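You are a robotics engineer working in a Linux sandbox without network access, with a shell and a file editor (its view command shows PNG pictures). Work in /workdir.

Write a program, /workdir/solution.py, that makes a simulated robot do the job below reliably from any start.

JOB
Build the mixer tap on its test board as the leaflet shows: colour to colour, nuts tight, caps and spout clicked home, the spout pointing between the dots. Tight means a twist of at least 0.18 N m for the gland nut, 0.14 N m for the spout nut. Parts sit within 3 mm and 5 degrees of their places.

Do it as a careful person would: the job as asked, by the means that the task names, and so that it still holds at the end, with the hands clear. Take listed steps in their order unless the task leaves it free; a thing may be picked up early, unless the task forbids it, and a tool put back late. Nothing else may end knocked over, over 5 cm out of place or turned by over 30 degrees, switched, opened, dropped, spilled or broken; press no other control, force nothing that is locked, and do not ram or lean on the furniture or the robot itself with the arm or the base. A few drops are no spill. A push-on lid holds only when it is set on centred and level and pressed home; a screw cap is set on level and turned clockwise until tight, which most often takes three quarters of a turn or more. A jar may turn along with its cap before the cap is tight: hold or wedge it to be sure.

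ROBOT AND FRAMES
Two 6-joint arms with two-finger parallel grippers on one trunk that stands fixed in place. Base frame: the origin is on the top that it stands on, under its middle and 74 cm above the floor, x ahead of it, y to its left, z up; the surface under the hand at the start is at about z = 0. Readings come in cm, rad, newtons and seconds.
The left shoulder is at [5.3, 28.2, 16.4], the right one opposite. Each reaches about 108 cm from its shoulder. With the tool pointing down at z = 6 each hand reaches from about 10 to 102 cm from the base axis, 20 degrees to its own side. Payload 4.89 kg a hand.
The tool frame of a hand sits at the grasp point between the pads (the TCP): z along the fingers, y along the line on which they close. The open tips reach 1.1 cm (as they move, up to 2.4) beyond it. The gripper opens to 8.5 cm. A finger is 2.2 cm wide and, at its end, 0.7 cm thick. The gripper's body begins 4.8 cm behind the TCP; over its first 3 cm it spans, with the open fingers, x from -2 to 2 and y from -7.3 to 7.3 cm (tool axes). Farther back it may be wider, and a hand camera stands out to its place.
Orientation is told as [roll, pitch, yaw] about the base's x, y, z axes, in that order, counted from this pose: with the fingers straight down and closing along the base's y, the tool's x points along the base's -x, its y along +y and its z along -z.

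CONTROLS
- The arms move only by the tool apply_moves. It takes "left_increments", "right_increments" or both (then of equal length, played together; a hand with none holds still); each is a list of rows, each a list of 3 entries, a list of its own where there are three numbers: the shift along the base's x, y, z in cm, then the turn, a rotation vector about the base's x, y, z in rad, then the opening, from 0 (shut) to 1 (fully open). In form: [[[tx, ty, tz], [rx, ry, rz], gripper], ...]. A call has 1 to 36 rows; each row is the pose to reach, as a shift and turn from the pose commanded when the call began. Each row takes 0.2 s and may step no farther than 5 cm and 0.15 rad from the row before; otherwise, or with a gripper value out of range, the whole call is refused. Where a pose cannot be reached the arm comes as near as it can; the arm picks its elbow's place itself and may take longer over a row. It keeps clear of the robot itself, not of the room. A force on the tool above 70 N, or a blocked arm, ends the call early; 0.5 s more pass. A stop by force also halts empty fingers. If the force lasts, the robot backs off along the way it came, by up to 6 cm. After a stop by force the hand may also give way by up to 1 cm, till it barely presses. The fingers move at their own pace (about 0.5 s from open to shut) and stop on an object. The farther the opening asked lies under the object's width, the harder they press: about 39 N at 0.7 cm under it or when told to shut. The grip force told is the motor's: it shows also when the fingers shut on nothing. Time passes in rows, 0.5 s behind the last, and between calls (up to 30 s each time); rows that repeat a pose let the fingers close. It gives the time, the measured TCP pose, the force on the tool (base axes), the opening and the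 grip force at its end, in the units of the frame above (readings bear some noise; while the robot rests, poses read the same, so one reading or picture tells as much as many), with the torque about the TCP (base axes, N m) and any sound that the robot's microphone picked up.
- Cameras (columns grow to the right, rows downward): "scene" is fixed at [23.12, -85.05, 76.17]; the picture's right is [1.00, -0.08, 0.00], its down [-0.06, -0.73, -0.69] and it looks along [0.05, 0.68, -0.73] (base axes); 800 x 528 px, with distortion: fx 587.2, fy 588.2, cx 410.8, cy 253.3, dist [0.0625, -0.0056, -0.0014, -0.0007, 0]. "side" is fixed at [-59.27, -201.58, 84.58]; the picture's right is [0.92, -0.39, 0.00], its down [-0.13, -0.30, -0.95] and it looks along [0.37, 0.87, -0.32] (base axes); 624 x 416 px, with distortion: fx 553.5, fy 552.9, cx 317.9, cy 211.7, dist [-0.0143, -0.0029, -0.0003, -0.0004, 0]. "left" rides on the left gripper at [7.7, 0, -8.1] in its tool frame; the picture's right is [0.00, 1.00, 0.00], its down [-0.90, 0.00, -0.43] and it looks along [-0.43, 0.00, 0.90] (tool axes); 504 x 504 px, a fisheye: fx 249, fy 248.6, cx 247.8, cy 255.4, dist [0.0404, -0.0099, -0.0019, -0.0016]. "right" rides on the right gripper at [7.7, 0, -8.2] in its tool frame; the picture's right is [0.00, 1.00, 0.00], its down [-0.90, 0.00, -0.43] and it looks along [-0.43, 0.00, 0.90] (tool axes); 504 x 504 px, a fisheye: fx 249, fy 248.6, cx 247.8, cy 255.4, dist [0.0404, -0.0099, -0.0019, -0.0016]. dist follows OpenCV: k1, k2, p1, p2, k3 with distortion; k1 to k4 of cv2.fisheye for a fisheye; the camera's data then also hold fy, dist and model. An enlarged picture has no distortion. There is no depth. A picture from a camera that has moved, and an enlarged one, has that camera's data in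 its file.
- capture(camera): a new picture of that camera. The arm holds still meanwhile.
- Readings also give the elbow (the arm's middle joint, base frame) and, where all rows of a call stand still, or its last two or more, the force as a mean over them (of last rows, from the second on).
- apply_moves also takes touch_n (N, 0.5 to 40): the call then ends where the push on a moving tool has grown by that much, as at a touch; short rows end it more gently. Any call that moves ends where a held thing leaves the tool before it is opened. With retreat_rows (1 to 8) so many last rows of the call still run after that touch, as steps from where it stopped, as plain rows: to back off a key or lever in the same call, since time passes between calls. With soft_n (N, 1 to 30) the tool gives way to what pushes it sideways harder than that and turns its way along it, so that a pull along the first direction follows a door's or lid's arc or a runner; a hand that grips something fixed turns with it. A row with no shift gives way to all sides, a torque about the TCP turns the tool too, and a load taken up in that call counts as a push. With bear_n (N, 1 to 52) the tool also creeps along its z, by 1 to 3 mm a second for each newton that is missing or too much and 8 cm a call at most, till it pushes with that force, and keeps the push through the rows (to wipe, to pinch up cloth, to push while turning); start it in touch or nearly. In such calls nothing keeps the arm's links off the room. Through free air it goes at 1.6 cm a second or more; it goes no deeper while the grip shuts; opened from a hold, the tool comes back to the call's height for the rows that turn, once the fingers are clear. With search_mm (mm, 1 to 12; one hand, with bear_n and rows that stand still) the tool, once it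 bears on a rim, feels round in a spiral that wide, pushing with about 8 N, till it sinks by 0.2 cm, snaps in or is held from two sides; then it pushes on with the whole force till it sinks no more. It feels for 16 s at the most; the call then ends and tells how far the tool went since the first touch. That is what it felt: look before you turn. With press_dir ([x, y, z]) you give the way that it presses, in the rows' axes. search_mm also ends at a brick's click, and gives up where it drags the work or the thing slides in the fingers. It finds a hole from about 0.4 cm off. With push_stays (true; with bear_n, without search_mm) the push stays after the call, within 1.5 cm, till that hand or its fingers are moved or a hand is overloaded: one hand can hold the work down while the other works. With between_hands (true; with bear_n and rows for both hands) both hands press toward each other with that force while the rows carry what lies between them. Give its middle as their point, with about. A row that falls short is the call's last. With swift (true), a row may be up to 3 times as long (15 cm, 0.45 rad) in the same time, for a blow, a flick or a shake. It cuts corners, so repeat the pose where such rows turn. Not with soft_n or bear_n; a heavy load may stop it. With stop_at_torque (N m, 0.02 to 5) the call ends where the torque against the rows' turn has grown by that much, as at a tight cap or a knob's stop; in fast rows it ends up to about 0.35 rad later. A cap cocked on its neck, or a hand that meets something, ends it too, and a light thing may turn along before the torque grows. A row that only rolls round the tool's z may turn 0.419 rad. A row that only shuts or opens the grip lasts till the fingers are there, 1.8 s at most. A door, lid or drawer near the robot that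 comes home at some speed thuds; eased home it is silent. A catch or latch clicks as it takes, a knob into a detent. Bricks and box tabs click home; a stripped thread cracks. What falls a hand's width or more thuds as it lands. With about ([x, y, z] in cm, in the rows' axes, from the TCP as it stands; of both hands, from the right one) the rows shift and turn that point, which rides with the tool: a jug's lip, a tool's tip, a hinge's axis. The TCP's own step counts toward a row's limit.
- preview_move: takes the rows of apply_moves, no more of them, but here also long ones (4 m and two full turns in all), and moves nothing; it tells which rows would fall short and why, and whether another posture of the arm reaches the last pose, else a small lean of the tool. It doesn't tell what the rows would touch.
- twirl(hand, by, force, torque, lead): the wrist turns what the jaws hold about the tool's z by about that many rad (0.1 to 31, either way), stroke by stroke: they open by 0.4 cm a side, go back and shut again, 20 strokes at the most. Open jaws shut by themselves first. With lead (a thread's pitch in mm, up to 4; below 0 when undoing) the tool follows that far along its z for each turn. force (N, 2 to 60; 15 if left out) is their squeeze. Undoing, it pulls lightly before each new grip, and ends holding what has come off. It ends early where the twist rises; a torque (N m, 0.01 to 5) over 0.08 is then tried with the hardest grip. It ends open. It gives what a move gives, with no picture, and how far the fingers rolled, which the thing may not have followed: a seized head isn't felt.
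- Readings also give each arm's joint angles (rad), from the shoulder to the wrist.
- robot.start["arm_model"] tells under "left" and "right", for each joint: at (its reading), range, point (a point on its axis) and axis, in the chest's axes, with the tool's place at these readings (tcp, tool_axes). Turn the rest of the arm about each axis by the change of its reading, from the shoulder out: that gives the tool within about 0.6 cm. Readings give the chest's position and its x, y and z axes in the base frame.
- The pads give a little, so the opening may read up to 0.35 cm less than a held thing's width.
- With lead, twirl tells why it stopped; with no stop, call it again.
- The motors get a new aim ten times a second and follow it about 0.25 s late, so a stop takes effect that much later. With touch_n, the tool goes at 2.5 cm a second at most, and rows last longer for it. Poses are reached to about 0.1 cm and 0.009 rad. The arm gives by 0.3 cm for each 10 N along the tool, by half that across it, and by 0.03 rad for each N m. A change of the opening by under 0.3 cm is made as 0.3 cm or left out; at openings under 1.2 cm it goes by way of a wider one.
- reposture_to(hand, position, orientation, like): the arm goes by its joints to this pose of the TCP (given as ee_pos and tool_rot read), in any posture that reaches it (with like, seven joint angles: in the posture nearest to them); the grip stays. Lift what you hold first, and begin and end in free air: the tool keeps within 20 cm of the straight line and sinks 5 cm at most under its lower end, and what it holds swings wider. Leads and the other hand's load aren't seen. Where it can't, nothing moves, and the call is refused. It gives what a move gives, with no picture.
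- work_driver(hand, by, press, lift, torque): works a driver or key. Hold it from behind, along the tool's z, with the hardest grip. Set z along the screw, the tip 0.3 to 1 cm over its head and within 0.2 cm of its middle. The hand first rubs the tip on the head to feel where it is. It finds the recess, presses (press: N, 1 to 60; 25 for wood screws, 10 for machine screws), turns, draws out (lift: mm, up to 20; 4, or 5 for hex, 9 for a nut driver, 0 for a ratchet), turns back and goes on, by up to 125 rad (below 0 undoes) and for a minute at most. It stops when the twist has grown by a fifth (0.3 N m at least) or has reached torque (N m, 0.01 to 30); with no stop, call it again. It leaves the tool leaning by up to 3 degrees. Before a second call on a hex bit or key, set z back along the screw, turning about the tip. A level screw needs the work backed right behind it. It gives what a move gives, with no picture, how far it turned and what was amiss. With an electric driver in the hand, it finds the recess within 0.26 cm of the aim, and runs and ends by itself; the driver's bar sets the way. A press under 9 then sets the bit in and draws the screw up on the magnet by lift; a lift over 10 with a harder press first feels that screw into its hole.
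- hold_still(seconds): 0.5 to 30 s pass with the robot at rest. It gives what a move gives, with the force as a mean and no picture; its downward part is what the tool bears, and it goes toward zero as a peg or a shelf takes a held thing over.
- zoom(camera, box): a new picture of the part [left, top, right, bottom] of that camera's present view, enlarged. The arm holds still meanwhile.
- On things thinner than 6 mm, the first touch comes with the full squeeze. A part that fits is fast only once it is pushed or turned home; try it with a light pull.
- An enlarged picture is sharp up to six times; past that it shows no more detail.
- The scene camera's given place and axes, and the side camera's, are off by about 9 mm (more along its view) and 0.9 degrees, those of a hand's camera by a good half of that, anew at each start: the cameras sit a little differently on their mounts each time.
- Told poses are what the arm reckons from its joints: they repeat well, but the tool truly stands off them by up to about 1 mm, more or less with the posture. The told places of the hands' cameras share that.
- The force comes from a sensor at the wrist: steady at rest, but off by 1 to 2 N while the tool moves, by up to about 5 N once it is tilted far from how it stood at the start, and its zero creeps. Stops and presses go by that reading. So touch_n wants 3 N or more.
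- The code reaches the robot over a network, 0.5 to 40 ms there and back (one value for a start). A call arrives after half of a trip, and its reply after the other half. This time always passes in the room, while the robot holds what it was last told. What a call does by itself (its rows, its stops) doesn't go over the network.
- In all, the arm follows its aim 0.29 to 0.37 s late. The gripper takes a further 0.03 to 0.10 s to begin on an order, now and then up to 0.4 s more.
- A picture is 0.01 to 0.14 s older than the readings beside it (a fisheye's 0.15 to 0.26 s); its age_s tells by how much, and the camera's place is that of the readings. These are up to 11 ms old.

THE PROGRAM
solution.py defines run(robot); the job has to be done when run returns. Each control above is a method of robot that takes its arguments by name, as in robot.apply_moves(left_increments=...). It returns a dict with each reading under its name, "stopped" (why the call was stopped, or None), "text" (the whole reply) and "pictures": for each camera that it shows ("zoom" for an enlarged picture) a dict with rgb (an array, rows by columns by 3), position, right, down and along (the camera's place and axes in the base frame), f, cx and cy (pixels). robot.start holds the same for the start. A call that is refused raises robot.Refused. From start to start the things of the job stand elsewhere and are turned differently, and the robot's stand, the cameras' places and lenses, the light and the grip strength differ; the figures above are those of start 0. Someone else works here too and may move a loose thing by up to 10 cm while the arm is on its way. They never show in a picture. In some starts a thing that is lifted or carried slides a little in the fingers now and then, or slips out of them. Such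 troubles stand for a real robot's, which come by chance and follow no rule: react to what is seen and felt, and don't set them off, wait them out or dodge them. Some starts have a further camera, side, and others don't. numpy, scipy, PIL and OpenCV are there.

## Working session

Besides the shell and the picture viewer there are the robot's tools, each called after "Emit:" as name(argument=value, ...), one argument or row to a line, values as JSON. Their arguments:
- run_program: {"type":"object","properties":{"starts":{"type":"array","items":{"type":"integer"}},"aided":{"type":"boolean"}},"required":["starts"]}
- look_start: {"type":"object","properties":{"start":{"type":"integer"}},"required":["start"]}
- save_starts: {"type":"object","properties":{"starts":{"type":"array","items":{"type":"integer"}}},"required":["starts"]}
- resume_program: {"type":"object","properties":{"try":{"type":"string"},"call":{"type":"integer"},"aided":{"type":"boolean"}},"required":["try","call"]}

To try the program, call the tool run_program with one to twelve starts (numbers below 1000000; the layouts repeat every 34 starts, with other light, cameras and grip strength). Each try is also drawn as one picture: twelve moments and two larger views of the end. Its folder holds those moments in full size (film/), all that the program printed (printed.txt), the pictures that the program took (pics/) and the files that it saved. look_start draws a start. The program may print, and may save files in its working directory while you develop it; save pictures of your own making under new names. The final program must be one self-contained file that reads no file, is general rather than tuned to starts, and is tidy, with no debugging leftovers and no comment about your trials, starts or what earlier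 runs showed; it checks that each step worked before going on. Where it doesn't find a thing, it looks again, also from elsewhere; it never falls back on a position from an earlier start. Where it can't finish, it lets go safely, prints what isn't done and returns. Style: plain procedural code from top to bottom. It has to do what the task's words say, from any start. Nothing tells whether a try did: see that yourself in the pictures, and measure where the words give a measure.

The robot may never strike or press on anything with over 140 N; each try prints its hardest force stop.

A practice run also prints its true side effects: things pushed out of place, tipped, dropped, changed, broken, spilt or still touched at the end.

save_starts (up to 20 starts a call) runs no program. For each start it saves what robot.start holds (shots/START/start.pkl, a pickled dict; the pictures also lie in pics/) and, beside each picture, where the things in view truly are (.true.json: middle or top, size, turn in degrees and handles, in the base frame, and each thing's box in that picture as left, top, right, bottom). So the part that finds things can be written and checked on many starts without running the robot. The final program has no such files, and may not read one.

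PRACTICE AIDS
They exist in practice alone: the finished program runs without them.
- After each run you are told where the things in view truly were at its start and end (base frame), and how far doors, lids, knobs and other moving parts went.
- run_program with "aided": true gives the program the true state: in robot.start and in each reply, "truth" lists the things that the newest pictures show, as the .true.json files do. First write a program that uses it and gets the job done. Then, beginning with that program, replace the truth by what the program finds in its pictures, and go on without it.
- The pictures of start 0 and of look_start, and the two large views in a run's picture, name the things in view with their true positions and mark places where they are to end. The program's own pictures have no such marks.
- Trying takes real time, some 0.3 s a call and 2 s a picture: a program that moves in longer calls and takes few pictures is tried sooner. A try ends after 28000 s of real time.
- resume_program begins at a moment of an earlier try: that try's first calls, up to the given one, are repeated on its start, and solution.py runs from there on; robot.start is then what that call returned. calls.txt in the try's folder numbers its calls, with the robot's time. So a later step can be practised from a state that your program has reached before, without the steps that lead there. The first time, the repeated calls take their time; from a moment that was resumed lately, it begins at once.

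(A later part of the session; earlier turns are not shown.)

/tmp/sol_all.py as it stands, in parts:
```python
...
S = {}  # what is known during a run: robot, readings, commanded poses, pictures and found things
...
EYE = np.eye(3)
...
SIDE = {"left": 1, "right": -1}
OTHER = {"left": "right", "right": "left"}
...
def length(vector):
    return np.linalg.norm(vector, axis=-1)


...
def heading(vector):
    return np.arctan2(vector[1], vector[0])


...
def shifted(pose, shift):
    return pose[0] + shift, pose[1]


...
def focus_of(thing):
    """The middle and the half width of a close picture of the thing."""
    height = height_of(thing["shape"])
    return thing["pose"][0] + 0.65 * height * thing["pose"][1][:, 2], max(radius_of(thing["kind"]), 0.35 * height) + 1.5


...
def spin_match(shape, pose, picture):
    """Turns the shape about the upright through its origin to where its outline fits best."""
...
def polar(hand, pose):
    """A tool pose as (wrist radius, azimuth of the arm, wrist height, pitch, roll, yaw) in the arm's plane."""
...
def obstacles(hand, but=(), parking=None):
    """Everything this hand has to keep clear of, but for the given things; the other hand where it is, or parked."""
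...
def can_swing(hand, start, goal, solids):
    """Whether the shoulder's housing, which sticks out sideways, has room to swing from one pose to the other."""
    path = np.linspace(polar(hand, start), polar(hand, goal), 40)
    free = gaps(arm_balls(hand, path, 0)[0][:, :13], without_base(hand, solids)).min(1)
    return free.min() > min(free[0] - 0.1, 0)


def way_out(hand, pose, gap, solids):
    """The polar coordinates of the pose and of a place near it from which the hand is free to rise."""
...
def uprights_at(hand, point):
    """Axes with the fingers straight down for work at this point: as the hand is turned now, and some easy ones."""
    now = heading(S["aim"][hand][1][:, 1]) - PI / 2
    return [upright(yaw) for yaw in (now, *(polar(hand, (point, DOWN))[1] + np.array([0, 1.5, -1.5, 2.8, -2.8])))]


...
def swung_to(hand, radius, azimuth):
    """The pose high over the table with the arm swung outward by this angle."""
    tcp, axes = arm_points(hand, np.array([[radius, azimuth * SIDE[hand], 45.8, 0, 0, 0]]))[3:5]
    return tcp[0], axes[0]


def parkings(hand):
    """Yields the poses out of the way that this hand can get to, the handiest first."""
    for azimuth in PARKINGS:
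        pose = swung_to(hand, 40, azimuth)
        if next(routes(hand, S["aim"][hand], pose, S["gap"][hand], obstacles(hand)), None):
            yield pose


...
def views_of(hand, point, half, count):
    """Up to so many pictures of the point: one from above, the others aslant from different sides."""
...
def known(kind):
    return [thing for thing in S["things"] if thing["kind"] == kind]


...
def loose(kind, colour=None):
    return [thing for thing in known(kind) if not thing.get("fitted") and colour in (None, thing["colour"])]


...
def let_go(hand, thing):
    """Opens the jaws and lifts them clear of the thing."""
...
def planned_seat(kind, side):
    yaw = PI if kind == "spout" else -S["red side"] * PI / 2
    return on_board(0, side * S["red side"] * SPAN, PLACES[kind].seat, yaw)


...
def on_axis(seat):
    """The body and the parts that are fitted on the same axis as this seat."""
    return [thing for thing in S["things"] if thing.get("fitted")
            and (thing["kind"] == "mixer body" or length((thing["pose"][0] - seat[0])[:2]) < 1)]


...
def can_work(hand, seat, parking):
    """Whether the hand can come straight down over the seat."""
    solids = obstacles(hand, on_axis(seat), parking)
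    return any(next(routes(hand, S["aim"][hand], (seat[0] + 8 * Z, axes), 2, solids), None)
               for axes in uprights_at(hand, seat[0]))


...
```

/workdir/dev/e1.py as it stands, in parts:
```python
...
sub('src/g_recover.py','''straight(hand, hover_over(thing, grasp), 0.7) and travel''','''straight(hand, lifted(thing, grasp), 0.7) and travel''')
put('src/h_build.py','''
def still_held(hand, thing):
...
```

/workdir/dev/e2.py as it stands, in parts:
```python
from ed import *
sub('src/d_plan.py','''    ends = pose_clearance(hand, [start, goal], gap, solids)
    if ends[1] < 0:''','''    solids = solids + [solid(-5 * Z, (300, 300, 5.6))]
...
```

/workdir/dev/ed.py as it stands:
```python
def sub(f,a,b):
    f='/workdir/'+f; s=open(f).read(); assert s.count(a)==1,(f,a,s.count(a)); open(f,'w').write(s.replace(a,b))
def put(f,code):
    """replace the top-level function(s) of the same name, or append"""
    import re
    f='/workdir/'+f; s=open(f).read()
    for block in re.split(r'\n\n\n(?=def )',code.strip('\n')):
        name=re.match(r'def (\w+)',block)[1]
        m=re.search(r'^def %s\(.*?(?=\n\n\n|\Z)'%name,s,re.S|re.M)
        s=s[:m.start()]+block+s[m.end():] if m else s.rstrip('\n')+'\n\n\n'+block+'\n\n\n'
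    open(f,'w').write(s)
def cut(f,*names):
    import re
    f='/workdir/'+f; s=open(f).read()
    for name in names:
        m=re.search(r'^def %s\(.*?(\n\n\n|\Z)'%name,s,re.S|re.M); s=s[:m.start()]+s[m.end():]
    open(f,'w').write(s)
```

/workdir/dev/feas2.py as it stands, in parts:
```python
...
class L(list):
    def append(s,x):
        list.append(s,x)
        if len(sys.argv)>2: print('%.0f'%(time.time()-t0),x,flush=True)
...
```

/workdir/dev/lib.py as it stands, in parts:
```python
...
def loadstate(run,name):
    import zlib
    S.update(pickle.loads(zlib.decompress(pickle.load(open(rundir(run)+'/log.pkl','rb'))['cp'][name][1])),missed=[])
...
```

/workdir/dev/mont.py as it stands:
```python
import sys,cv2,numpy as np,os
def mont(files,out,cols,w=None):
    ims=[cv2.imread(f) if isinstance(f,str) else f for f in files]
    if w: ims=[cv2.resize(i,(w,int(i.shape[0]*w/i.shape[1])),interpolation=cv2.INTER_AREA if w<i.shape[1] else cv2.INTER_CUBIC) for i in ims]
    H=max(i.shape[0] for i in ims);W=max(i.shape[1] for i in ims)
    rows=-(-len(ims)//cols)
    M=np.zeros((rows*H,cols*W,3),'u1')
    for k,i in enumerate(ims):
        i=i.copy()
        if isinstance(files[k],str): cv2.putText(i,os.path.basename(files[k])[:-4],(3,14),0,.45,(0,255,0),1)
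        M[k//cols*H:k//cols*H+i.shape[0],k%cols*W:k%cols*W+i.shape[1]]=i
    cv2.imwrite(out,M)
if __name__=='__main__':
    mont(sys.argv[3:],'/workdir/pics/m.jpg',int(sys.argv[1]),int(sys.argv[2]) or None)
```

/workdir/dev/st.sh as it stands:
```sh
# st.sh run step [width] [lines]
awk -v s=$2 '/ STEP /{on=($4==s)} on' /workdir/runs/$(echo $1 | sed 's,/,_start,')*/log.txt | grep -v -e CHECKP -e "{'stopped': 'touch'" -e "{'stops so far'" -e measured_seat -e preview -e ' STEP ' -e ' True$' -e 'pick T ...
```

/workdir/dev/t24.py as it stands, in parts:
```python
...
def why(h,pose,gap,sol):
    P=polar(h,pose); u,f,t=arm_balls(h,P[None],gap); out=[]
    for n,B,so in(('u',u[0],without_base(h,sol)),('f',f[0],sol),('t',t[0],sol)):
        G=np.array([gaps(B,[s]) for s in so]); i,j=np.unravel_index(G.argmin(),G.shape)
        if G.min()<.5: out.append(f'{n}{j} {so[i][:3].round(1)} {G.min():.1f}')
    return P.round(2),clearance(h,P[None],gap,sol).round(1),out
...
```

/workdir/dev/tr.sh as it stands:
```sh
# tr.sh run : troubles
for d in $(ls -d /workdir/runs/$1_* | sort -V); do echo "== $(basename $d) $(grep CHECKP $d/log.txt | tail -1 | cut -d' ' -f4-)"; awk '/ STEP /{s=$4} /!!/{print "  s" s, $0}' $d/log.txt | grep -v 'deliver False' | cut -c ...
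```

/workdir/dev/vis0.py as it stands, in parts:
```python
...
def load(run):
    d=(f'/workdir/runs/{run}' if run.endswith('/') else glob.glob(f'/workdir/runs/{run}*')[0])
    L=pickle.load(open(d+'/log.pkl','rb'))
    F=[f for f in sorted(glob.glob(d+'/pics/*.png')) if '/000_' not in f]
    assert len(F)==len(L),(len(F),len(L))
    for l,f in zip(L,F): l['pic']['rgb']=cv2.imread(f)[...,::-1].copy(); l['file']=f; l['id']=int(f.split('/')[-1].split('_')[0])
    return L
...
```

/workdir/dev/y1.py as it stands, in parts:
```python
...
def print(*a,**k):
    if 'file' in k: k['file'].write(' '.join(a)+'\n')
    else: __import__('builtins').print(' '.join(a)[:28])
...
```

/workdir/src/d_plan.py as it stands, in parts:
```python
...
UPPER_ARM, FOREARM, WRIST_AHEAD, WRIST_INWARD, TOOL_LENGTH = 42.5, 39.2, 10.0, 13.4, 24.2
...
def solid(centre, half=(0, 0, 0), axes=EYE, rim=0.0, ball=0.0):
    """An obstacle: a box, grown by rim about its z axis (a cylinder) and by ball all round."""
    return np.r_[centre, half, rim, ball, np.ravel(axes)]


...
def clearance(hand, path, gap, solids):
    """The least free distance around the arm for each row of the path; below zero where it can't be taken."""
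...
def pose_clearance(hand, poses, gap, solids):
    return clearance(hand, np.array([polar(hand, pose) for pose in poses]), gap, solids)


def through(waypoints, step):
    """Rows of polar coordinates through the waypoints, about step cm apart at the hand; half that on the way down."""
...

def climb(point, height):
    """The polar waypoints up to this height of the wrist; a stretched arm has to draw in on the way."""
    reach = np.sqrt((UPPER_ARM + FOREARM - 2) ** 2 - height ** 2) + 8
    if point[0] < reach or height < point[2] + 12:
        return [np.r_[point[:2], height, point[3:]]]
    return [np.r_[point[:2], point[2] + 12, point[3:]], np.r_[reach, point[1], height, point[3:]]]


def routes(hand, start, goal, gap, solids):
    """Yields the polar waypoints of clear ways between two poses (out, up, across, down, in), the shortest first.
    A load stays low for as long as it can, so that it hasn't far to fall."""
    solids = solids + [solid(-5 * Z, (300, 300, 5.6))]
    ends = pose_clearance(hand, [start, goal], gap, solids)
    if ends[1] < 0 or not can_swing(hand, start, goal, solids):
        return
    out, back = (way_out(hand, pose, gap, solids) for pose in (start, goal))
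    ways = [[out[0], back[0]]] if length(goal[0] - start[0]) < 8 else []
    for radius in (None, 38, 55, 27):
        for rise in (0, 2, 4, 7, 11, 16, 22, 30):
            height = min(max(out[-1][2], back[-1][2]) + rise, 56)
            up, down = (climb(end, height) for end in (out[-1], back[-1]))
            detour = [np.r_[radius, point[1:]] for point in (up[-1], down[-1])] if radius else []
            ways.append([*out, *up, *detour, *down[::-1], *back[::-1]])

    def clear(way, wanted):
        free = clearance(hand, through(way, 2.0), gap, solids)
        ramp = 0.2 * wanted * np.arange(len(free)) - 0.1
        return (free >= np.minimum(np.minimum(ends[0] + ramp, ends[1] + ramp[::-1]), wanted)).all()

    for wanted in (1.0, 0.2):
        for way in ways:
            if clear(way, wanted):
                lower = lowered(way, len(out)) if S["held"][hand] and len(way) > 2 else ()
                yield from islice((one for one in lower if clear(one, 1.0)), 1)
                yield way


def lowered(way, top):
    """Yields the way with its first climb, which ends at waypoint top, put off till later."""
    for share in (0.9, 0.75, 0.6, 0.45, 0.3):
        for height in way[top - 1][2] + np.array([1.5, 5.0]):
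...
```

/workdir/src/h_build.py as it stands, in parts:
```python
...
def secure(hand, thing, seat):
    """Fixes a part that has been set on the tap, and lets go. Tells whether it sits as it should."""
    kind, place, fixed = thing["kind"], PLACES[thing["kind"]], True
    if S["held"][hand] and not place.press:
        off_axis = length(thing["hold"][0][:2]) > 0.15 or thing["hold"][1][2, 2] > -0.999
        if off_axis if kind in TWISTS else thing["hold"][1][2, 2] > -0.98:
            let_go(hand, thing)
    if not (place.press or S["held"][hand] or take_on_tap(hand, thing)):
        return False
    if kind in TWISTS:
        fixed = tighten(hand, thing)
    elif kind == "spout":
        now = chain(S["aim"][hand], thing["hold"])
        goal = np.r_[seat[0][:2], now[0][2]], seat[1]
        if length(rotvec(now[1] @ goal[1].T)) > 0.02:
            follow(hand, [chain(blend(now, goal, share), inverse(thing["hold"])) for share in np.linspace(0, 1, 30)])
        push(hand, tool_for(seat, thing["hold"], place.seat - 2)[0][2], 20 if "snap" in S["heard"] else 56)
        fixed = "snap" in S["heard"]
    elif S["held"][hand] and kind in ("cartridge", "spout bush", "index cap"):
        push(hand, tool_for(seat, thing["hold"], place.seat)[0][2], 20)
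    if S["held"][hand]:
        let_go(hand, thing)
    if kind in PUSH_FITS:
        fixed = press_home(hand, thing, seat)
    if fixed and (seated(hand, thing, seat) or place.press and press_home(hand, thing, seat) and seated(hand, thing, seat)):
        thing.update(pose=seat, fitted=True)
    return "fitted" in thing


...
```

```bash
cd /workdir; sh dev/tr.sh 054 170 8; sh dev/st.sh 054/64 1 190 24; echo; sh dev/st.sh 054/53 18 190 22; echo; sh dev/st.sh 054/58 15 190 22
```

```text
== 054_start41 end t=1862 real=2569 cpu=141
== 054_start53 18 t=2056 real=2837 cpu=283
  s1 [167 p60] !! pick False 0.01
  s9 [696 p157] !! l apply [21.25 0.35 12.99] F [-0.30 -0.20 0.60] g 1.03 {'stopped': 'the held thing left the tool'}
  s18 [1141 p249] !! seated False
  s18 [1141 p249] !! secure False
  s18 [1166 p252] !! seated False
  s18 [1166 p252] !! secure False
  s18 [1166 p252] !! FAILED spout 0 None
== 054_start58 15 t=1669 real=2210 cpu=137
  s8 [503 p115] !! l apply [38.91 19.16 10.26] F [0.20 -0.10 0.20] g 2.67 {'stopped': 'the held thing left the tool'}
  s14 [784 p164] !! l apply [19.00 11.05 5.70] F [-0.30 0.30 0.50] g 1.08 {'stopped': 'the held thing left the tool'}
  s15 [915 p189] !! r apply [22.28 -5.87 7.20] F [0.90 0.40 0.20] g 1.11 {'stopped': 'the held thing left the tool'}
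  s15 [989 p203] !! search False
  s15 [989 p203] !! FAILED cross lever -1 None
== 054_start64 1 t=248 real=296 cpu=50
  s1 [223 p81] !! r apply [-19.16 -58.11 6.77] F [-0.40 1.10 1.00] g 4.73 {'stopped': 'the held thing left the tool'}
  s1 [528 p140] !! FAILED wall rose -1 None
[151 p57]   no travel left ([28.06 67.87 38.00] d<72.8 0.0 0.0>)
[157 p61]   no travel left ([48.30 56.54 6.68] d<113.0 0.0 0.0>)
[157 p61]   no travel left ([48.30 56.54 9.48] d<113.0 0.0 0.0>)
[157 p61]   no travel left ([48.30 56.54 13.48] d<113.0 0.0 0.0>)
[157 p61]   no travel left ([48.30 56.54 19.48] d<113.0 0.0 0.0>)
[157 p61]   no travel left ([48.93 55.24 6.68] d<9.7 0.0 0.0>)
[157 p61]   no travel left ([48.93 55.24 9.48] d<9.7 0.0 0.0>)
[157 p61]   no travel left ([48.93 55.24 13.48] d<9.7 0.0 0.0>)
[157 p61]   no travel left ([48.93 55.24 19.48] d<9.7 0.0 0.0>)
[166 p64]   no travel left ([55.96 47.56 7.67] d<9.7 -0.0 -0.0>)
[169 p65]   no travel left ([49.86 49.81 7.67] d<9.7 -0.0 -0.0>)
[169 p65]   no travel left ([57.06 41.15 7.67] d<9.7 -0.0 -0.0>)
[175 p67] examine None [50.75 49.84 1.00] 0.00 (-4.23 0.25)
[175 p67] examine None [60.00 -2.24 1.00] 0.00 None
[175 p67]   no travel left ([28.75 1.13 6.68] d<9.7 0.0 0.0>)
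[175 p67]   no travel left ([28.75 1.13 9.48] d<9.7 0.0 0.0>)
[175 p67]   no travel left ([28.75 1.13 13.48] d<9.7 0.0 0.0>)
[175 p67]   no travel left ([28.75 1.13 19.48] d<9.7 0.0 0.0>)
[175 p67]   no travel left ([25.79 0.63 6.68] d<9.7 0.0 0.0>)
[175 p67]   no travel left ([25.79 0.63 9.48] d<9.7 0.0 0.0>)
[175 p67]   no travel left ([25.79 0.63 13.48] d<9.7 0.0 0.0>)
[175 p67]   no travel left ([25.79 0.63 19.48] d<9.7 0.0 0.0>)
[175 p67]   no travel left ([28.75 1.13 6.68] d<9.7 0.0 0.0>)
[175 p67]   no travel left ([28.75 1.13 9.48] d<9.7 0.0 0.0>)

[1080 p243] choose (sspou(25.9,44.8 y-1 0.64) right (1.57 -0.60 0 -4.00) ([0.00 0.00 0.00] <0.0 0.0 0.0>))
[1091 p246] measure (([26.01 44.51 0.30] <0.5 1.5 0.0>) 0.52)
[1101 p247] hold_seen (([5.06 0.17 10.11] d<91.3 2.1 33.5>) 0.54) nominal ([5.21 -0.00 10.02] d<90.8 1.2 34.4>) g 1.85 44.10
[1101 p247] still_held True ([5.06 0.17 10.11] d<91.3 2.1 33.5>)
[1116 p247]  push 19.67 10 -> -0.14 21.93:-2 21.67:-3 21.44:-3 21.22:-3 20.88:-3 20.69:-3 20.48:-3 20.18:-3 19.98:-3 19.71:-4 19.53:-0 19.50:7 19.53:-1
[1132 p247]   r apply [21.61 0.05 23.14] F [0.60 0.50 30.40] g 1.85 {'heard': 'snap'}
[1133 p247]  push 21.18 56 -> 1.97 23.29:6 23.25:10 23.25:17 23.23:22 23.17:27 23.14:30 23.15:2
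[1141 p249] measure (([21.49 0.09 8.17] <173.6 0.0 0.0>) 0.57)
[1141 p249] !! seated False
[1141 p249] !! secure False
[1145 p250] look_round sspou(21.4,0.0 y173 0.62)
[1158 p250]  push 21.18 20 -> 2.06 23.24:9 23.24:17 23.24:21 23.24:29 23.24:4
[1166 p252] measure (([21.49 0.09 8.17] <174.5 0.0 0.0>) 0.61)
[1166 p252] !! seated False
[1166 p252] !! secure False
[1166 p252] !! FAILED spout 0 None

[836 p175] choose None
[850 p176] carry_over None right cross lever ([20.60 9.24 1.89] d<-49.5 2.1 -0.1>) ([9.99 17.98 1.86] d<60.0 -0.0 0.0>)
[863 p180] examine cleve(9.6,17.3 y-29 tilt89 0.51) [10.84 17.93 1.00] 0.00 (7.52 0.51)
[863 p180] look_round cleve(9.6,17.3 y-29 tilt89 0.51)
[863 p180] choose None
[880 p181]  push 2.24 10 -> -0.11 2.17:10 2.12:19 2.13:2
[882 p181] carry_over None right cross lever ([10.59 19.01 2.24] d<-118.8 -29.2 -0.9>) ([14.56 -13.04 1.94] d<60.0 60.0 -0.0>)
[896 p185] examine cleve(14.0,-13.9 y150 0.66) [13.95 -13.90 0.05] 0.00 (15.60 0.66)
[896 p185] look_round cleve(14.0,-13.9 y150 0.66)
[898 p185] choose (cleve(14.0,-13.9 y150 0.66) right (3.14 0 0 0) ([0.00 0.00 0.00] <0.0 0.0 0.0>))
[908 p188] measure (([14.02 -13.98 -0.06] <149.7 0.0 0.0>) 0.71)
[912 p189] hold_seen (([-0.22 0.00 2.97] d<-179.8 -0.9 -0.0>) 0.65) nominal ([0.00 0.00 2.71] d<-180.0 0.0 0.0>) g 2.08 39.70
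[915 p189] !! r apply [22.28 -5.87 7.20] F [0.90 0.40 0.20] g 1.11 {'stopped': 'the held thing left the tool'}
[915 p189]   no travel right ([31.51 2.50 18.21] d<90.1 0.0 0.0>)
[917 p189] put_back None
[917 p189] !! deliver False
[930 p193] examine cleve(18.9,1.7 y-7 tilt96 0.53) [18.31 0.48 1.00] 0.00 (8.26 0.53)
[930 p193] look_round cleve(18.9,1.7 y-7 tilt96 0.53)
[930 p193] choose None
[949 p194] put_back None
[949 p194] carry_over None left cross lever ([18.60 -0.45 2.40] d<84.7 -35.6 -3.6>) ([16.67 -15.16 1.95] d<-60.0 60.0 -0.0>)
[960 p197]   no travel left ([28.06 6.65 9.00] d<82.6 -0.0 0.1>)
```

```bash
cd /workdir; ls runs/054_start58 runs/054_start58/pics | head -12; sh dev/st.sh 054/58 15 190 60 | grep -v 'no travel' | tail -n +21 | head -14; echo; sh dev/st.sh 054/58 14 190 40 | grep -v 'no travel' | head -14; echo;  sh dev/st.sh 054/64 1 190 900 | grep -v 'no travel' | head -40; grep -c 'no travel' runs/054*/log.txt
```

```text
runs/054_start58:
calls.txt
film
film.png
log.pkl
log.txt
pics
printed.txt
solution.py

runs/054_start58/pics:
000_left.json
[963 p198] examine cleve(19.1,-0.2 y177 tilt90 0.60) [19.71 0.42 1.00] 0.00 (11.50 0.60)
[963 p198] look_round cleve(19.1,-0.2 y177 tilt90 0.60)
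[963 p198] choose None
[980 p199]  push 2.33 10 -> 0.07 2.42:8 2.39:17 2.40:5
[982 p199] carry_over None left cross lever ([19.20 1.86 2.16] d<-92.9 -30.0 0.0>) ([16.53 -14.92 2.03] d<-60.0 60.0 -0.0>)

[769 p160] choose (cleve(19.0,11.0 y42 0.74) left (0.00 0 0 0) ([0.00 0.00 0.00] <0.0 0.0 0.0>))
[779 p163] measure (([19.02 11.05 0.02] <40.9 0.0 0.0>) 0.76)
[783 p164] hold_seen (([-0.26 0.00 3.02] d<-0.1 -0.1 0.0>) 0.66) nominal ([0.00 0.00 2.71] d<0.0 0.0 0.0>) g 2.08 39.80
[784 p164] !! l apply [19.00 11.05 5.70] F [-0.30 0.30 0.50] g 1.08 {'stopped': 'the held thing left the tool'}
[786 p164] put_back None
[786 p164] !! deliver False
[799 p168] examine cleve(20.0,9.9 y-140 tilt92 0.57) [21.08 9.67 1.00] 0.00 (10.43 0.57)
[799 p168] look_round cleve(20.0,9.9 y-140 tilt92 0.57)
[805 p168] choose (cleve(13.1,-8.1 y-80 0.80) right (3.14 0 0 0) ([0.00 0.00 0.00] <0.0 0.0 0.0>))
[818 p171] measure (([13.14 -8.05 -0.01] <-80.0 0.0 0.0>) 0.69)
[822 p172] hold_seen (([-0.08 0.00 2.87] d<179.7 -1.9 0.0>) 0.66) nominal ([0.00 0.00 2.71] d<180.0 0.0 0.0>) g 2.08 39.90
[826 p173] hold_seen (([-0.15 0.00 2.92] d<-179.9 -1.9 -0.0>) 0.58) nominal ([0.00 0.00 2.71] d<180.0 0.0 0.0>) g 2.08 39.80
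[826 p173] still_held True ([0.00 0.00 2.71] d<180.0 0.0 0.0>)
[836 p175] measure (([31.76 17.53 11.44] <-89.8 0.0 0.0>) 0.53)

[175 p67] examine None [50.75 49.84 1.00] 0.00 (-4.23 0.25)
[175 p67] examine None [60.00 -2.24 1.00] 0.00 None
[175 p67] examine None [21.67 0.29 1.00] 0.00 None
[175 p67] examine None [51.60 -0.16 1.00] 0.00 None
[175 p67] examine None [35.97 -12.86 1.00] 0.00 None
[175 p67] examine None [14.35 49.66 1.00] 0.00 None
[184 p70] examine None [36.76 53.13 1.00] 0.00 (-9.86 0.19)
[194 p73] examine None [36.44 48.72 1.00] 0.00 (0.76 0.38)
[213 p80] examine wrose(-9.3,-54.9 0.88) [-9.90 -54.06 1.00] 0.00 (32.12 0.88)
[213 p80] choose None
[223 p81] !! r apply [-19.16 -58.11 6.77] F [-0.40 1.10 1.00] g 4.73 {'stopped': 'the held thing left the tool'}
[225 p81] put_back None
[225 p81] carry_over None right wall rose ([-9.67 -55.30 2.38] d<-135.0 17.2 0.0>) ([41.64 26.47 2.38] d<127.1 17.2 0.0>)
[238 p85] examine wrose(-13.9,-56.0 0.86) [-13.99 -56.03 0.00] 0.00 (31.36 0.86)
[238 p85] look_round wrose(-13.9,-56.0 0.86)
[238 p85] choose None
[255 p86] carry_over None right wall rose ([-14.36 -56.39 2.38] d<-135.0 17.2 0.0>) ([41.60 26.43 2.38] d<133.3 17.2 0.0>)
[268 p90] examine wrose(42.1,25.9 0.87) [42.10 25.91 0.00] 0.00 (31.67 0.87)
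[268 p90] look_round wrose(42.1,25.9 0.87)
[268 p90] choose None
[281 p91] carry_over None right wall rose ([42.09 25.90 2.15] d<67.5 0.0 0.0>) ([42.00 22.00 2.15] d<37.8 0.0 0.0>)
[294 p95] examine wrose(42.0,22.0 0.91) [41.99 22.02 0.00] 0.00 (34.16 0.91)
[294 p95] look_round wrose(42.0,22.0 0.91)
[294 p95] choose None
[307 p96] carry_over None right wall rose ([41.97 22.00 2.15] d<56.3 0.0 0.0>) ([34.00 34.00 2.15] d<120.0 0.0 0.0>)
[320 p100] examine wrose(34.0,34.0 0.90) [34.01 34.00 0.00] 0.00 (33.73 0.90)
[320 p100] look_round wrose(34.0,34.0 0.90)
[320 p100] choose None
[333 p101] carry_over None right wall rose ([34.00 34.01 2.15] d<112.5 0.0 0.0>) ([42.00 28.00 2.15] d<58.2 0.0 0.0>)
[346 p105] examine wrose(42.0,28.0 0.89) [42.03 27.99 0.00] 0.00 (33.02 0.89)
[346 p105] look_round wrose(42.0,28.0 0.89)
[346 p105] choose None
[359 p106] carry_over None right wall rose ([42.02 28.00 2.15] d<78.8 0.0 0.0>) ([42.00 18.00 2.15] d<54.6 0.0 0.0>)
[372 p110] examine wrose(42.0,17.9 0.92) [42.05 17.98 0.00] 0.00 (34.82 0.92)
[372 p110] look_round wrose(42.0,17.9 0.92)
[372 p110] choose None
[385 p111] carry_over None right wall rose ([42.05 17.95 2.15] d<45.0 0.0 0.0>) ([38.00 32.00 2.15] d<27.6 0.0 0.0>)
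[398 p115] examine wrose(38.0,32.0 0.89) [38.01 31.95 0.00] 0.00 (33.31 0.89)
[398 p115] look_round wrose(38.0,32.0 0.89)
[398 p115] choose None
runs/054_start41/log.txt:2
runs/054_start53/log.txt:155
runs/054_start58/log.txt:1666
runs/054_start64/log.txt:494
```

```bash
cd /workdir && grep -n -A6 '^\[980' runs/054_start58/log.txt | cut -c1-200 | head -14; tail -5 runs/054_start58/log.txt | cut -c1-200; cat dev/lib.py; python - <<'EOF'
import pickle
for r in ('58','64'):
    print(list(pickle.load(open(f'/workdir/runs/054_start{r}/log.pkl','rb'))['cp']))
EOF
ls runs/054_start58/film
```

```text
338:[980 p199]  push 2.33 10 -> 0.07 2.42:8 2.39:17 2.40:5
339-[982 p199] carry_over None left cross lever ([19.20 1.86 2.16] d<-92.9 -30.0 0.0>) ([16.53 -14.92 2.03] d<-60.0 60.0 -0.0>)
340-[983 p199]   no travel left ([19.64 -20.29 23.13] d<-60.0 0.0 0.0>)
341-[983 p199]   no travel left ([19.64 -20.29 23.13] d<-60.0 0.0 0.0>)
342-[983 p199]   no travel left ([19.64 -20.29 23.13] d<-60.0 0.0 0.0>)
343-[983 p199]   no travel left ([19.64 -20.29 23.13] d<-60.0 0.0 0.0>)
344-[983 p199]   no travel left ([18.14 -17.69 23.13] d<-60.0 0.0 0.0>)
[989 p203]   no travel right ([22.42 -14.53 38.00] d<34.4 0.0 0.0>)
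[989 p203]   no travel right ([47.09 19.54 38.00] d<45.8 0.0 0.0>)
[989 p203]   no travel right ([10.21 5.81 38.00] d<68.8 0.0 0.0>)
[989 p203] !! search False
[989 p203] !! FAILED cross lever -1 None
import glob,sys,pickle,time,json
sys.path.insert(0,'/workdir/dev')
src=''.join(open(f).read() for f in sorted(glob.glob('/workdir/src/*.py')))
open('/tmp/sol_all.py','w').write(src)
exec(compile(src,'/tmp/sol_all.py','exec'))
np.set_printoptions(suppress=True,precision=3,linewidth=200)
from mont import mont
def overlay(pic,items,text='',k=1):
    im=cv2.resize(pic['rgb'][...,::-1],None,fx=k,fy=k,interpolation=cv2.INTER_CUBIC)
    for shape,pose in items:
        P,T=outline(shape,pose,pic,.12)
        if len(P):
            for u in drawn(pic,pose,P,T)[0]: cv2.circle(im,tuple(((u+.5)*k-.5).round().astype(int).tolist()),1 if k>1 else 0,(255,0,255),-1)
    cv2.putText(im,text,(4,20),0,.6,(0,255,0),2)
    return im
def rundir(run):
    return sorted(glob.glob('/workdir/runs/*'))[-1] if run=='last' else (glob.glob(f'/workdir/runs/{run}') or glob.glob(f'/workdir/runs/{run}*'))[0]
def loadrun(run):
    d=rundir(run); D=pickle.load(open(d+'/log.pkl','rb'))
    F=sorted([f for f in glob.glob(d+'/pics/*_zoom.png') if '/000_' not in f],key=lambda f:int(f.split('/')[-1].split('_')[0]))
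    F=F[-len(D['pics']):]
    class Lazy(dict):
        def __missing__(s,k):
            if k!='rgb': raise KeyError(k)
            s[k]=cv2.imread(s['file'])[...,::-1].copy(); return s[k]
    D['pics']=[Lazy(p,file=f,edges={}) for p,f in zip(D['pics'],F)]
    S['mount']=D['mount']; S['fix']=D.get('fix')
    return D
def loadstate(run,name):
    import zlib
    S.update(pickle.loads(zlib.decompress(pickle.load(open(rundir(run)+'/log.pkl','rb'))['cp'][name][1])),missed=[])
def parked(h,az=2.4):
    p=arm_points(h,np.array([[44,az*SIDE[h],44,0,0,0]])); return p[3][0],p[4][0]
def profile(V,c,rs,zs,n=12,z0=0):
    from scipy.ndimage import maximum_filter
    a=np.linspace(0,2*PI,72,endpoint=False); R,Zz,A=np.meshgrid(rs,zs,a,indexing='ij'); out=[]
    for p in V:
        uv=project(p,np.stack([c[0]+R*np.cos(A),c[1]+R*np.sin(A),Zz+z0],-1)); t=unit(np.roll(uv,1,2)-np.roll(uv,-1,2))
        f=sample(edge_field(p['rgb'],1.),uv.reshape(-1,72,2)).reshape(*R.shape,3)
        out.append(np.maximum((-f[...,0]*(t[...,0]**2-t[...,1]**2)-f[...,1]*2*t[...,0]*t[...,1])/(f[...,2]+60),0).mean(-1))
    m=np.mean(out,0); pk=sorted(np.argwhere(m==maximum_filter(m,5)),key=lambda k:-m[tuple(k)])[:n]
    return ' '.join(f'(r{rs[i]:.2f} z{zs[j]:.2f} {m[i,j]:.2f})' for i,j in pk)
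['0', '1', '2', '3', '4', '5', '6', '7', '8', 'n503', '9', '10', '11', '12', '13', '14', '15', 'n915', 'n960', 'n983', 'n989']
['n15', 'n62', '0', '1', 'n151', 'n157', 'n166', 'n169', 'n175', 'n191', 'n194', 'n207', 'n223', 'n232', 'n235', 'n291', 'n314', 'n317', 'n343', 'n421', 'n473', 'n499', 'n522', 'n525']
00_0s.png
01_46s.png
02_87s.png
03_170s.png
04_280s.png
05_437s.png
06_637s.png
07_902s.png
08_1140s.png
09_1444s.png
10_1690s.png
11_2016s.png
```

View /workdir/runs/054_start58/film.png

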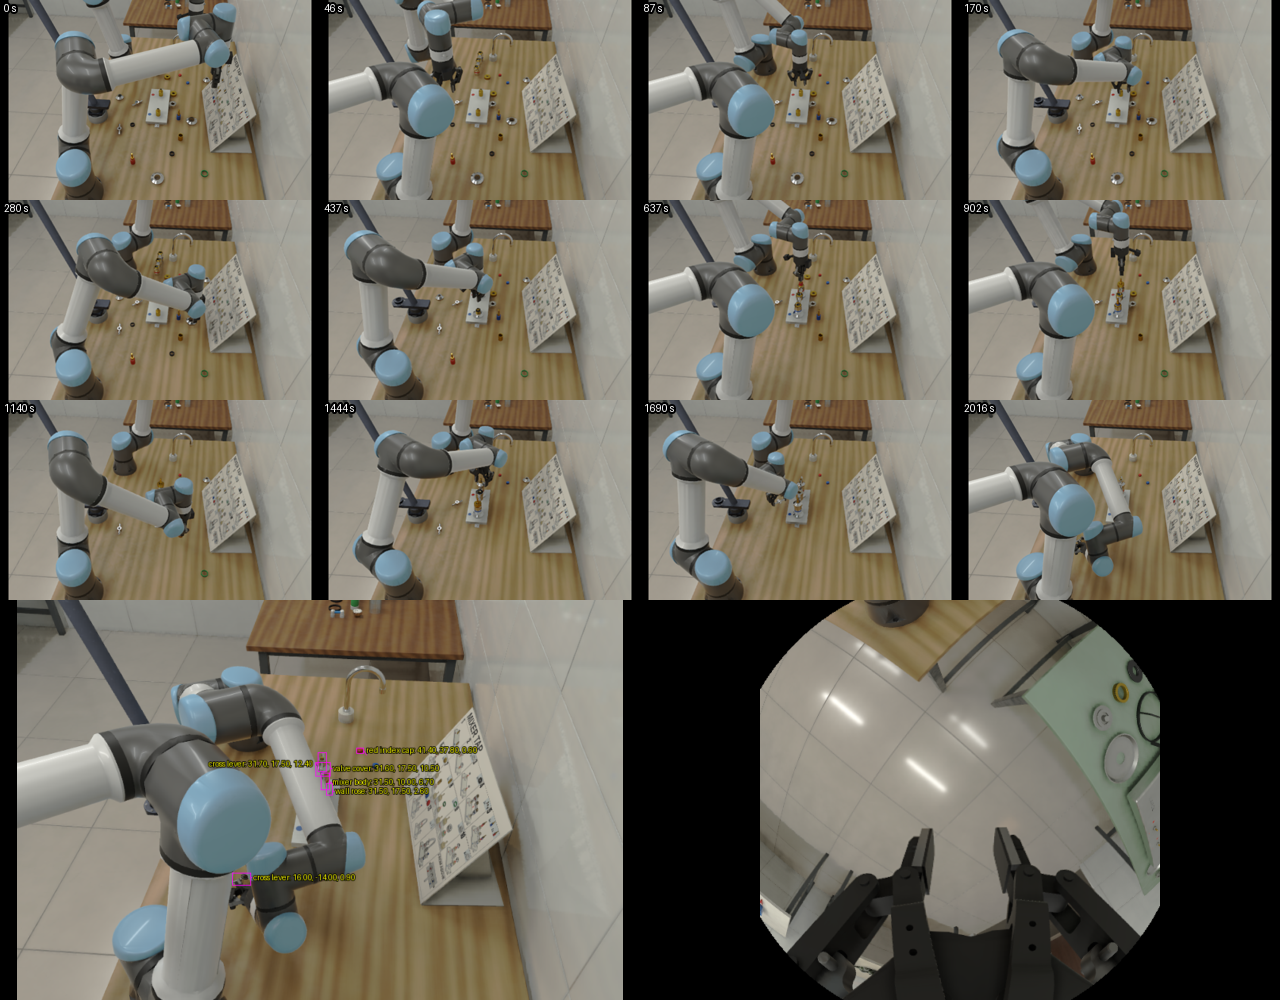

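```bash
cd /workdir/dev && cat > t26.py <<'EOF'
from t24 import *
loadstate('054_start58','n983'); h,g=S['goal']; sol=obstacles(h)
print(S['aim'][h][0],S['gap'][h],why(h,S['aim'][h],S['gap'][h],sol), S['held'],S['slipped'])
print(way_out(h,S['aim'][h],4,sol))
for dz in (2,5,10,14,20): print(dz,why(h,shifted(S['aim'][h],dz*Z),4,sol))
loadstate('054_start64','n291'); t=loose('wall rose'); print([x['pose'][0] for x in t],S['aim']['left'][0],S['aim']['right'][0])
seat=planned_seat('wall rose',-1); print(seat[0])
for h in SIDE:
  for p in parkings(OTHER[h]):
    print(h,p[0],can_work(h,seat,p),[why(h,(seat[0]+8*Z,a),2,obstacles(h,on_axis(seat),p))[1:] for a in uprights_at(h,seat[0])[:3]])
    break
print([(t['kind'],t['pose'][0].round(1)) for t in S['things'] if t['kind'] in('spout','mixer body')])
EOF
python t26.py; sed -n '976,984p' ../runs/054_start58/calls.txt | cut -c1-200
```

```text
[ 18.387 -18.128   5.34 ] 4.0 (array([81.55, -1.12,  1.04,  1.05, -0.06,  0.04]), array([3.5]), []) {'left': None, 'right': None} False
[array([81.55 , -1.122,  1.04 ,  1.046, -0.064,  0.037]), array([81.55 , -1.122,  1.04 ,  1.046, -0.064,  0.037])]
2 (array([81.55, -1.12,  3.04,  1.05, -0.06,  0.04]), array([3.5]), [])
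5 (array([81.55, -1.12,  6.04,  1.05, -0.06,  0.04]), array([3.6]), [])
10 (array([81.55, -1.12, 11.04,  1.05, -0.06,  0.04]), array([3.7]), [])
14 (array([81.55, -1.12, 15.04,  1.05, -0.06,  0.04]), array([3.7]), [])
20 (array([81.55, -1.12, 21.04,  1.05, -0.06,  0.04]), array([-9.]), [])
[] [41.873 59.693 38.01 ] [41.588 25.712  7.68 ]
[ 16.407 -27.509   1.8  ]
left [-12.74  -77.338  38.   ] False [(array([-0.4]), ['t25 [  6. -42.  10.] -0.4']), (array([1.1]), []), (array([1.1]), [])]
right [41.871 59.7   38.   ] False [(array([-9.]), ['t25 [  6. -42.  10.] -0.2']), (array([-9.]), []), (array([-9.]), [])]
[('spout', array([20.1, 24.1,  0.3]))]
976 1957.9 s apply_moves
977 1960.1 s apply_moves
978 1961.1 s apply_moves
979 1962.1 s apply_moves
980 1963.5 s apply_moves
981 1965.6 s apply_moves
982 1968.0 s apply_moves
983 1969.8 s apply_moves
984 1999.8 s preview_move
```

```bash
cd /workdir/dev && cat > t26.py <<'EOF'
from t24 import *
loadstate('054_start64','n291')
seat=planned_seat('wall rose',-1); h='left'; p=next(parkings('right')); sol=obstacles(h,on_axis(seat),p)
sp=known('spout')[0]; print(sp['pose'][0],heading(sp['pose'][1][:,0]))
for az in np.arange(-1.2,2.5,.2): print(round(az,1),why(h,swung_to(h,40,az),4,sol)[1:])
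for a in uprights_at(h,seat[0]):
    g=(seat[0]+8*Z,a); print(polar(h,g),can_swing(h,S['aim'][h],g,sol),len(way_out(h,g,2,sol)),[why(h,shifted(g,dz*Z),2,sol)[1:] for dz in (0,10,20,30)])
EOF
python t26.py; grep -v 'no travel' ../runs/054_start64/log.txt | head -16 | cut -c1-330
```

```text
[20.147 24.147  0.3  ] -0.15679938779914934
-1.2 (array([4.]), [])
-1.0 (array([4.]), [])
-0.8 (array([4.]), [])
-0.6 (array([4.]), [])
-0.4 (array([4.]), [])
-0.2 (array([4.]), [])
-0.0 (array([4.]), [])
0.2 (array([2.5]), [])
0.4 (array([0.3]), ['u10 [20.2 24.1 14.5] 0.3'])
0.6 (array([0.5]), [])
0.8 (array([0.3]), ['u5 [20.1 24.1  8.9] 0.3'])
1.0 (array([0.7]), [])
1.2 (array([3.4]), [])
1.4 (array([4.]), [])
1.6 (array([4.]), [])
1.8 (array([4.]), [])
2.0 (array([4.]), [])
2.2 (array([4.]), [])
2.4 (array([4.]), [])
[70.284 -1.23  17.6    0.     0.     2.031] True 2 [(array([-0.4]), ['t25 [  6. -42.  10.] -0.4']), (array([1.9]), []), (array([-3.8]), ['f16 [ 14.9 -35.2  57.4] -3.5', 't32 [ 14.9 -35.2  57.4] -3.8']), (array([-3.8]), ['f16 [ 14.9 -35.2  57.4] -1.8', 't30 [ 14.9 -35.2  57.4] -3.8'])]
[70.284 -1.23  17.6    0.     0.     0.   ] True 2 [(array([1.1]), []), (array([1.9]), []), (array([-3.8]), ['f16 [ 14.9 -35.2  57.4] -3.5', 't32 [ 14.9 -35.2  57.4] -3.8']), (array([-3.8]), ['f16 [ 14.9 -35.2  57.4] -1.8', 't30 [ 14.9 -35.2  57.4] -3.8'])]
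[70.284 -1.23  17.6    0.     0.     1.5  ] True 2 [(array([1.1]), []), (array([1.9]), []), (array([-3.8]), ['f16 [ 14.9 -35.2  57.4] -3.5', 't32 [ 14.9 -35.2  57.4] -3.8']), (array([-3.8]), ['f16 [ 14.9 -35.2  57.4] -1.8', 't30 [ 14.9 -35.2  57.4] -3.8'])]
[70.284 -1.23  17.6    0.     0.    -1.5  ] True 2 [(array([1.1]), []), (array([1.9]), []), (array([-3.8]), ['f16 [ 14.9 -35.2  57.4] -3.5', 't32 [ 14.9 -35.2  57.4] -3.8']), (array([-3.8]), ['f16 [ 14.9 -35.2  57.4] -1.8', 't30 [ 14.9 -35.2  57.4] -3.8'])]
[70.284 -1.23  17.6    0.     0.     2.8  ] True 2 [(array([1.1]), []), (array([1.9]), []), (array([-3.8]), ['f16 [ 14.9 -35.2  57.4] -3.5', 't32 [ 14.9 -35.2  57.4] -3.8']), (array([-3.8]), ['f16 [ 14.9 -35.2  57.4] -1.8', 't30 [ 14.9 -35.2  57.4] -3.8'])]
[70.284 -1.23  17.6    0.     0.    -2.8  ] True 2 [(array([1.1]), []), (array([1.9]), []), (array([-3.8]), ['f16 [ 14.9 -35.2  57.4] -3.5', 't32 [ 14.9 -35.2  57.4] -3.8']), (array([-3.8]), ['f16 [ 14.9 -35.2  57.4] -1.8', 't30 [ 14.9 -35.2  57.4] -3.8'])]
[58 p24] calibrate True left ([0.39 0.33 0.87] <0.6 0.3 0.2>)
[62 p25] find_board None ([16.42 -20.01 0.00] <-0.1 0.0 0.0>) 0.83
[65 p26] find_leaflet None ([40.80 -22.70 0.00] <-2.0 0.0 0.0>) 0.91
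[65 p26] added b.ccart(35.6,-16.0 0.78) cleve(25.3,-33.9 y-111 0.68) gnut(12.1,1.0 0.95) gnut(20.5,6.5 0.93) b.icap(28.7,-4.9 0.94) r.icap(20.2,-1.4 0.87) snut(25.0,-21.3 0.84) sring(3.5,-26.3 0.92) vcove(32.0,10.7 0.83) vcove(27.2,-11.3 0.81) wrose(33.9,-23.3 0.77)
[117 p50] calibrate True right ([0.09 -0.07 0.61] <-0.2 0.1 0.0>)
[117 p50] added r.ccart(17.7,-61.0 0.75) cleve(36.1,-62.6 y65 0.71) sbush(10.0,-59.3 0.76) sbush(-1.5,16.0 0.56) useal(26.8,-70.0 0.85) useal(25.8,-50.5 0.84)
[117 p50] CHECKPOINT 0 t=181 real=224 cpu=45
[117 p50] STEP 0 wall rose 1 None
[119 p50] choose (wrose(33.9,-23.3 0.77) right (0.59 0 0 0) ([0.00 0.00 0.00] <105.0 0.0 0.0>))
[122 p51] measured_seat ([16.54 -12.51 1.80] <-90.1 0.0 0.0>) 0.68
[128 p53] measure (([34.02 -23.20 0.02] <0.0 0.0 0.0>) 0.83)
[132 p54] hold_seen (([-0.01 0.00 2.10] d<33.8 0.1 0.0>) 0.81) nominal ([0.00 0.00 2.15] d<33.8 0.0 0.0>) g 5.57 33.20
[133 p54] lift True
[133 p54] pick True 0.15
[136 p55] hold_seen (([0.00 0.00 2.15] d<33.8 -0.1 -0.1>) 0.72) nominal ([0.00 0.00 2.15] d<33.8 0.0 0.0>) g 5.57 33.30
[136 p55] still_held True ([0.00 0.00 2.15] d<33.8 0.0 0.0>)
```

```bash
cd /workdir && cat > /tmp/e.py <<'EOF'
import sys; sys.path.insert(0,'/workdir/dev')
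from ed import *
f='src/d_plan.py'
put(f,'''
def climb(point, height):
    """The polar waypoints up to this height of the wrist; a stretched arm has to draw in on the way."""
    ahead, over = WRIST_AHEAD * np.cos(point[3]), WRIST_AHEAD * np.sin(point[3])
    reach = np.sqrt((UPPER_ARM + FOREARM - 2) ** 2 - (height + over) ** 2) + ahead - 2
    if point[0] < reach or height < point[2] + 12:
        return [np.r_[point[:2], height, point[3:]]]
    return [np.r_[point[:2], point[2] + 12, point[3:]], np.r_[reach, point[1], height, point[3:]]]


def routes(hand, start, goal, gap, solids):
    """Yields the polar waypoints of clear ways between two poses (out, up, across, down, in), the shortest first.
    A load stays low for as long as it can, so that it hasn't far to fall."""
    solids = solids + [solid(-5 * Z, (300, 300, 5.6))]
    if pose_clearance(hand, [goal], gap, solids)[0] < 0 or not can_swing(hand, start, goal, solids):
        return
    out, back = (way_out(hand, pose, gap, solids) for pose in (start, goal))
    ways = [[out[0], back[0]]] if length(goal[0] - start[0]) < 8 else []
    for radius in (None, 38, 55, 27):
        for rise in (0, 2, 4, 7, 11, 16, 22, 30):
            height = min(max(out[-1][2], back[-1][2]) + rise, 56)
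            up, down = (climb(end, height) for end in (out[-1], back[-1]))
            detour = [np.r_[radius, point[1:]] for point in (up[-1], down[-1])] if radius else []
            ways.append([*out, *up, *detour, *down[::-1], *back[::-1]])

    def clear(way, wanted=0.2):
        free = clearance(hand, np.vstack([way[0], through(way, 2.0)]), gap, solids)
        ramp = 0.2 * wanted * np.maximum(np.arange(len(free)) - 1, 0) - 0.1
        return (free >= np.minimum(np.minimum(free[0] + ramp, free[-1] + ramp[::-1]), wanted)).all()

    for wanted in (1.0, 0.2):
        for way in ways:
            if clear(way, wanted):
                lower = lowered(way, len(out)) if S["held"][hand] and len(way) > 2 else ()
                yield from islice((one for one in lower if clear(one, 1.0)), 1)
                yield way
    stops = stops_between(out[-1], back[-1])
    stops = stops[clearance(hand, stops, gap, solids) > 1][:40]
    firsts, lasts = ([stop for stop in stops if clear([*end, stop])] for end in (out, back))
    ways = sorted(([*out, *pair, *back[::-1]] for pair in product(firsts, lasts)), key=lambda way: len(through(way, 5)))
    yield from filter(clear, ways[:40])


def stops_between(start, goal):
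    """Polar waypoints strewn between two others, for where no plain way is clear."""
    shares = np.random.default_rng(0).random((120, 6))
    stops = start + np.clip(2 * shares - 0.5, 0, 1) * (goal - start)
    stops[:, 0], stops[:, 2] = 25 + 55 * shares[:, 0], 10 + 46 * shares[:, 2]
    return stops
''')
sub('src/h_build.py','''> -0.98:
            let_go(hand, thing)
''','''> -0.98:
            let_go(hand, thing)
            for picture in views_of(hand, *focus_of(thing), 1) if kind == "spout" else ():
                thing["pose"] = spin_match(thing["shape"], (np.r_[seat[0][:2], thing["pose"][0][2]], EYE), picture)
''')
EOF
python /tmp/e.py; cd dev; cat > t26.py <<'EOF'
from t24 import *
loadstate('054_start58','n983'); h,g=S['goal']; sol=obstacles(h); t0=time.time()
R=list(routes(h,S['aim'][h],g,4,sol)); print(len(R),np.array(R[0]),time.time()-t0); print(len(list(parkings(h))))
loadstate('054_start64','n291')
seat=planned_seat('wall rose',-1); h='left'; p=next(parkings('right')); sol=obstacles(h,on_axis(seat),p)
for a in uprights_at(h,seat[0])[1:3]:
    t0=time.time(); R=list(routes(h,S['aim'][h],(seat[0]+8*Z,a),2,sol)); print(len(R),np.array(R[:1]),time.time()-t0)
EOF
python t26.py
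```

```text
104 [[81.55  -1.122  1.04   1.046 -0.064  0.037]
 [81.55  -1.122  1.04   1.046 -0.064  0.037]
 [81.55  -1.122 13.04   1.046 -0.064  0.037]
 [61.207 -1.122 45.8    1.046 -0.064  0.037]
 [48.    -1.2   45.8    0.     0.     0.   ]
 [48.    -1.2   45.8    0.     0.     0.   ]
 [48.    -1.2   45.8    0.     0.     0.   ]] 1.2059197425842285
7
0 [] 1.2354283332824707
0 [] 1.185305118560791
```

```bash
cd /workdir/dev; cat > t26.py <<'EOF'
from t24 import *
loadstate('054_start64','n291')
seat=planned_seat('wall rose',-1); h='left'; p=next(parkings('right')); sol=obstacles(h,on_axis(seat),p)
g=(seat[0]+8*Z,uprights_at(h,seat[0])[1])
out,back=(way_out(h,q,2,sol) for q in (S['aim'][h],g)); print(out,back)
st=stops_between(out[-1],back[-1]); st=st[clearance(h,st,2,sol)>1]; print(len(st))
for e in (out,back): print(np.array([clearance(h,through([*e,s],2),2,sol).min() for s in st]).round(1))
print(np.array([why(h,swung_to(h,40,az),4,sol)[1][0] for az in np.arange(.3,1.1,.03)]))
EOF
python t26.py
```

```text
[array([40.003,  0.799, 45.81 ,  0.   ,  0.   ,  0.002]), array([43.627,  0.73 , 46.81 ,  0.   ,  0.   ,  0.071])] [array([70.284, -1.23 , 17.6  ,  0.   ,  0.   ,  0.   ]), array([67.982, -1.176, 18.6  ,  0.   ,  0.   , -0.054])]
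49
[ 0.1  0.1  0.2  0.1  0.1  0.2  0.1 -2.6  0.1  0.1  0.1  0.2  0.2 -0.7  0.1  0.1 -1.3  0.1 -2.   0.1  0.1  0.1 -2.6  0.2  0.1 -2.7  0.1 -0.5 -3.1  0.1  0.1 -1.3  0.1  0.2  0.1  0.2  0.1  0.1  0.1
 -3.   0.1  0.1  0.1 -0.1  0.2  0.1  0.1  0.1 -0.3]
[ 1.2  0.3  1.2  1.2  1.2  1.2  1.2  1.2  1.2  1.2 -1.6  1.2  1.2  1.2  1.2  1.2  1.2  1.2  1.2  1.2  1.2  1.2  1.2  1.2  1.2  1.2  1.2  1.2  1.2  1.2  1.2  1.2  1.2  1.2  1.2  1.2  1.2  1.2  1.2
  1.2  1.2  1.2  1.2  0.4  1.2  1.2  1.2  1.2  1.2]
[1.2 0.8 0.6 0.3 0.2 0.1 0.2 0.3 0.3 0.4 0.5 0.5 0.5 0.5 0.6 0.5 0.3 0.3 0.3 0.2 0.1 0.2 0.4 0.6 0.9 1.2 1.6]
```

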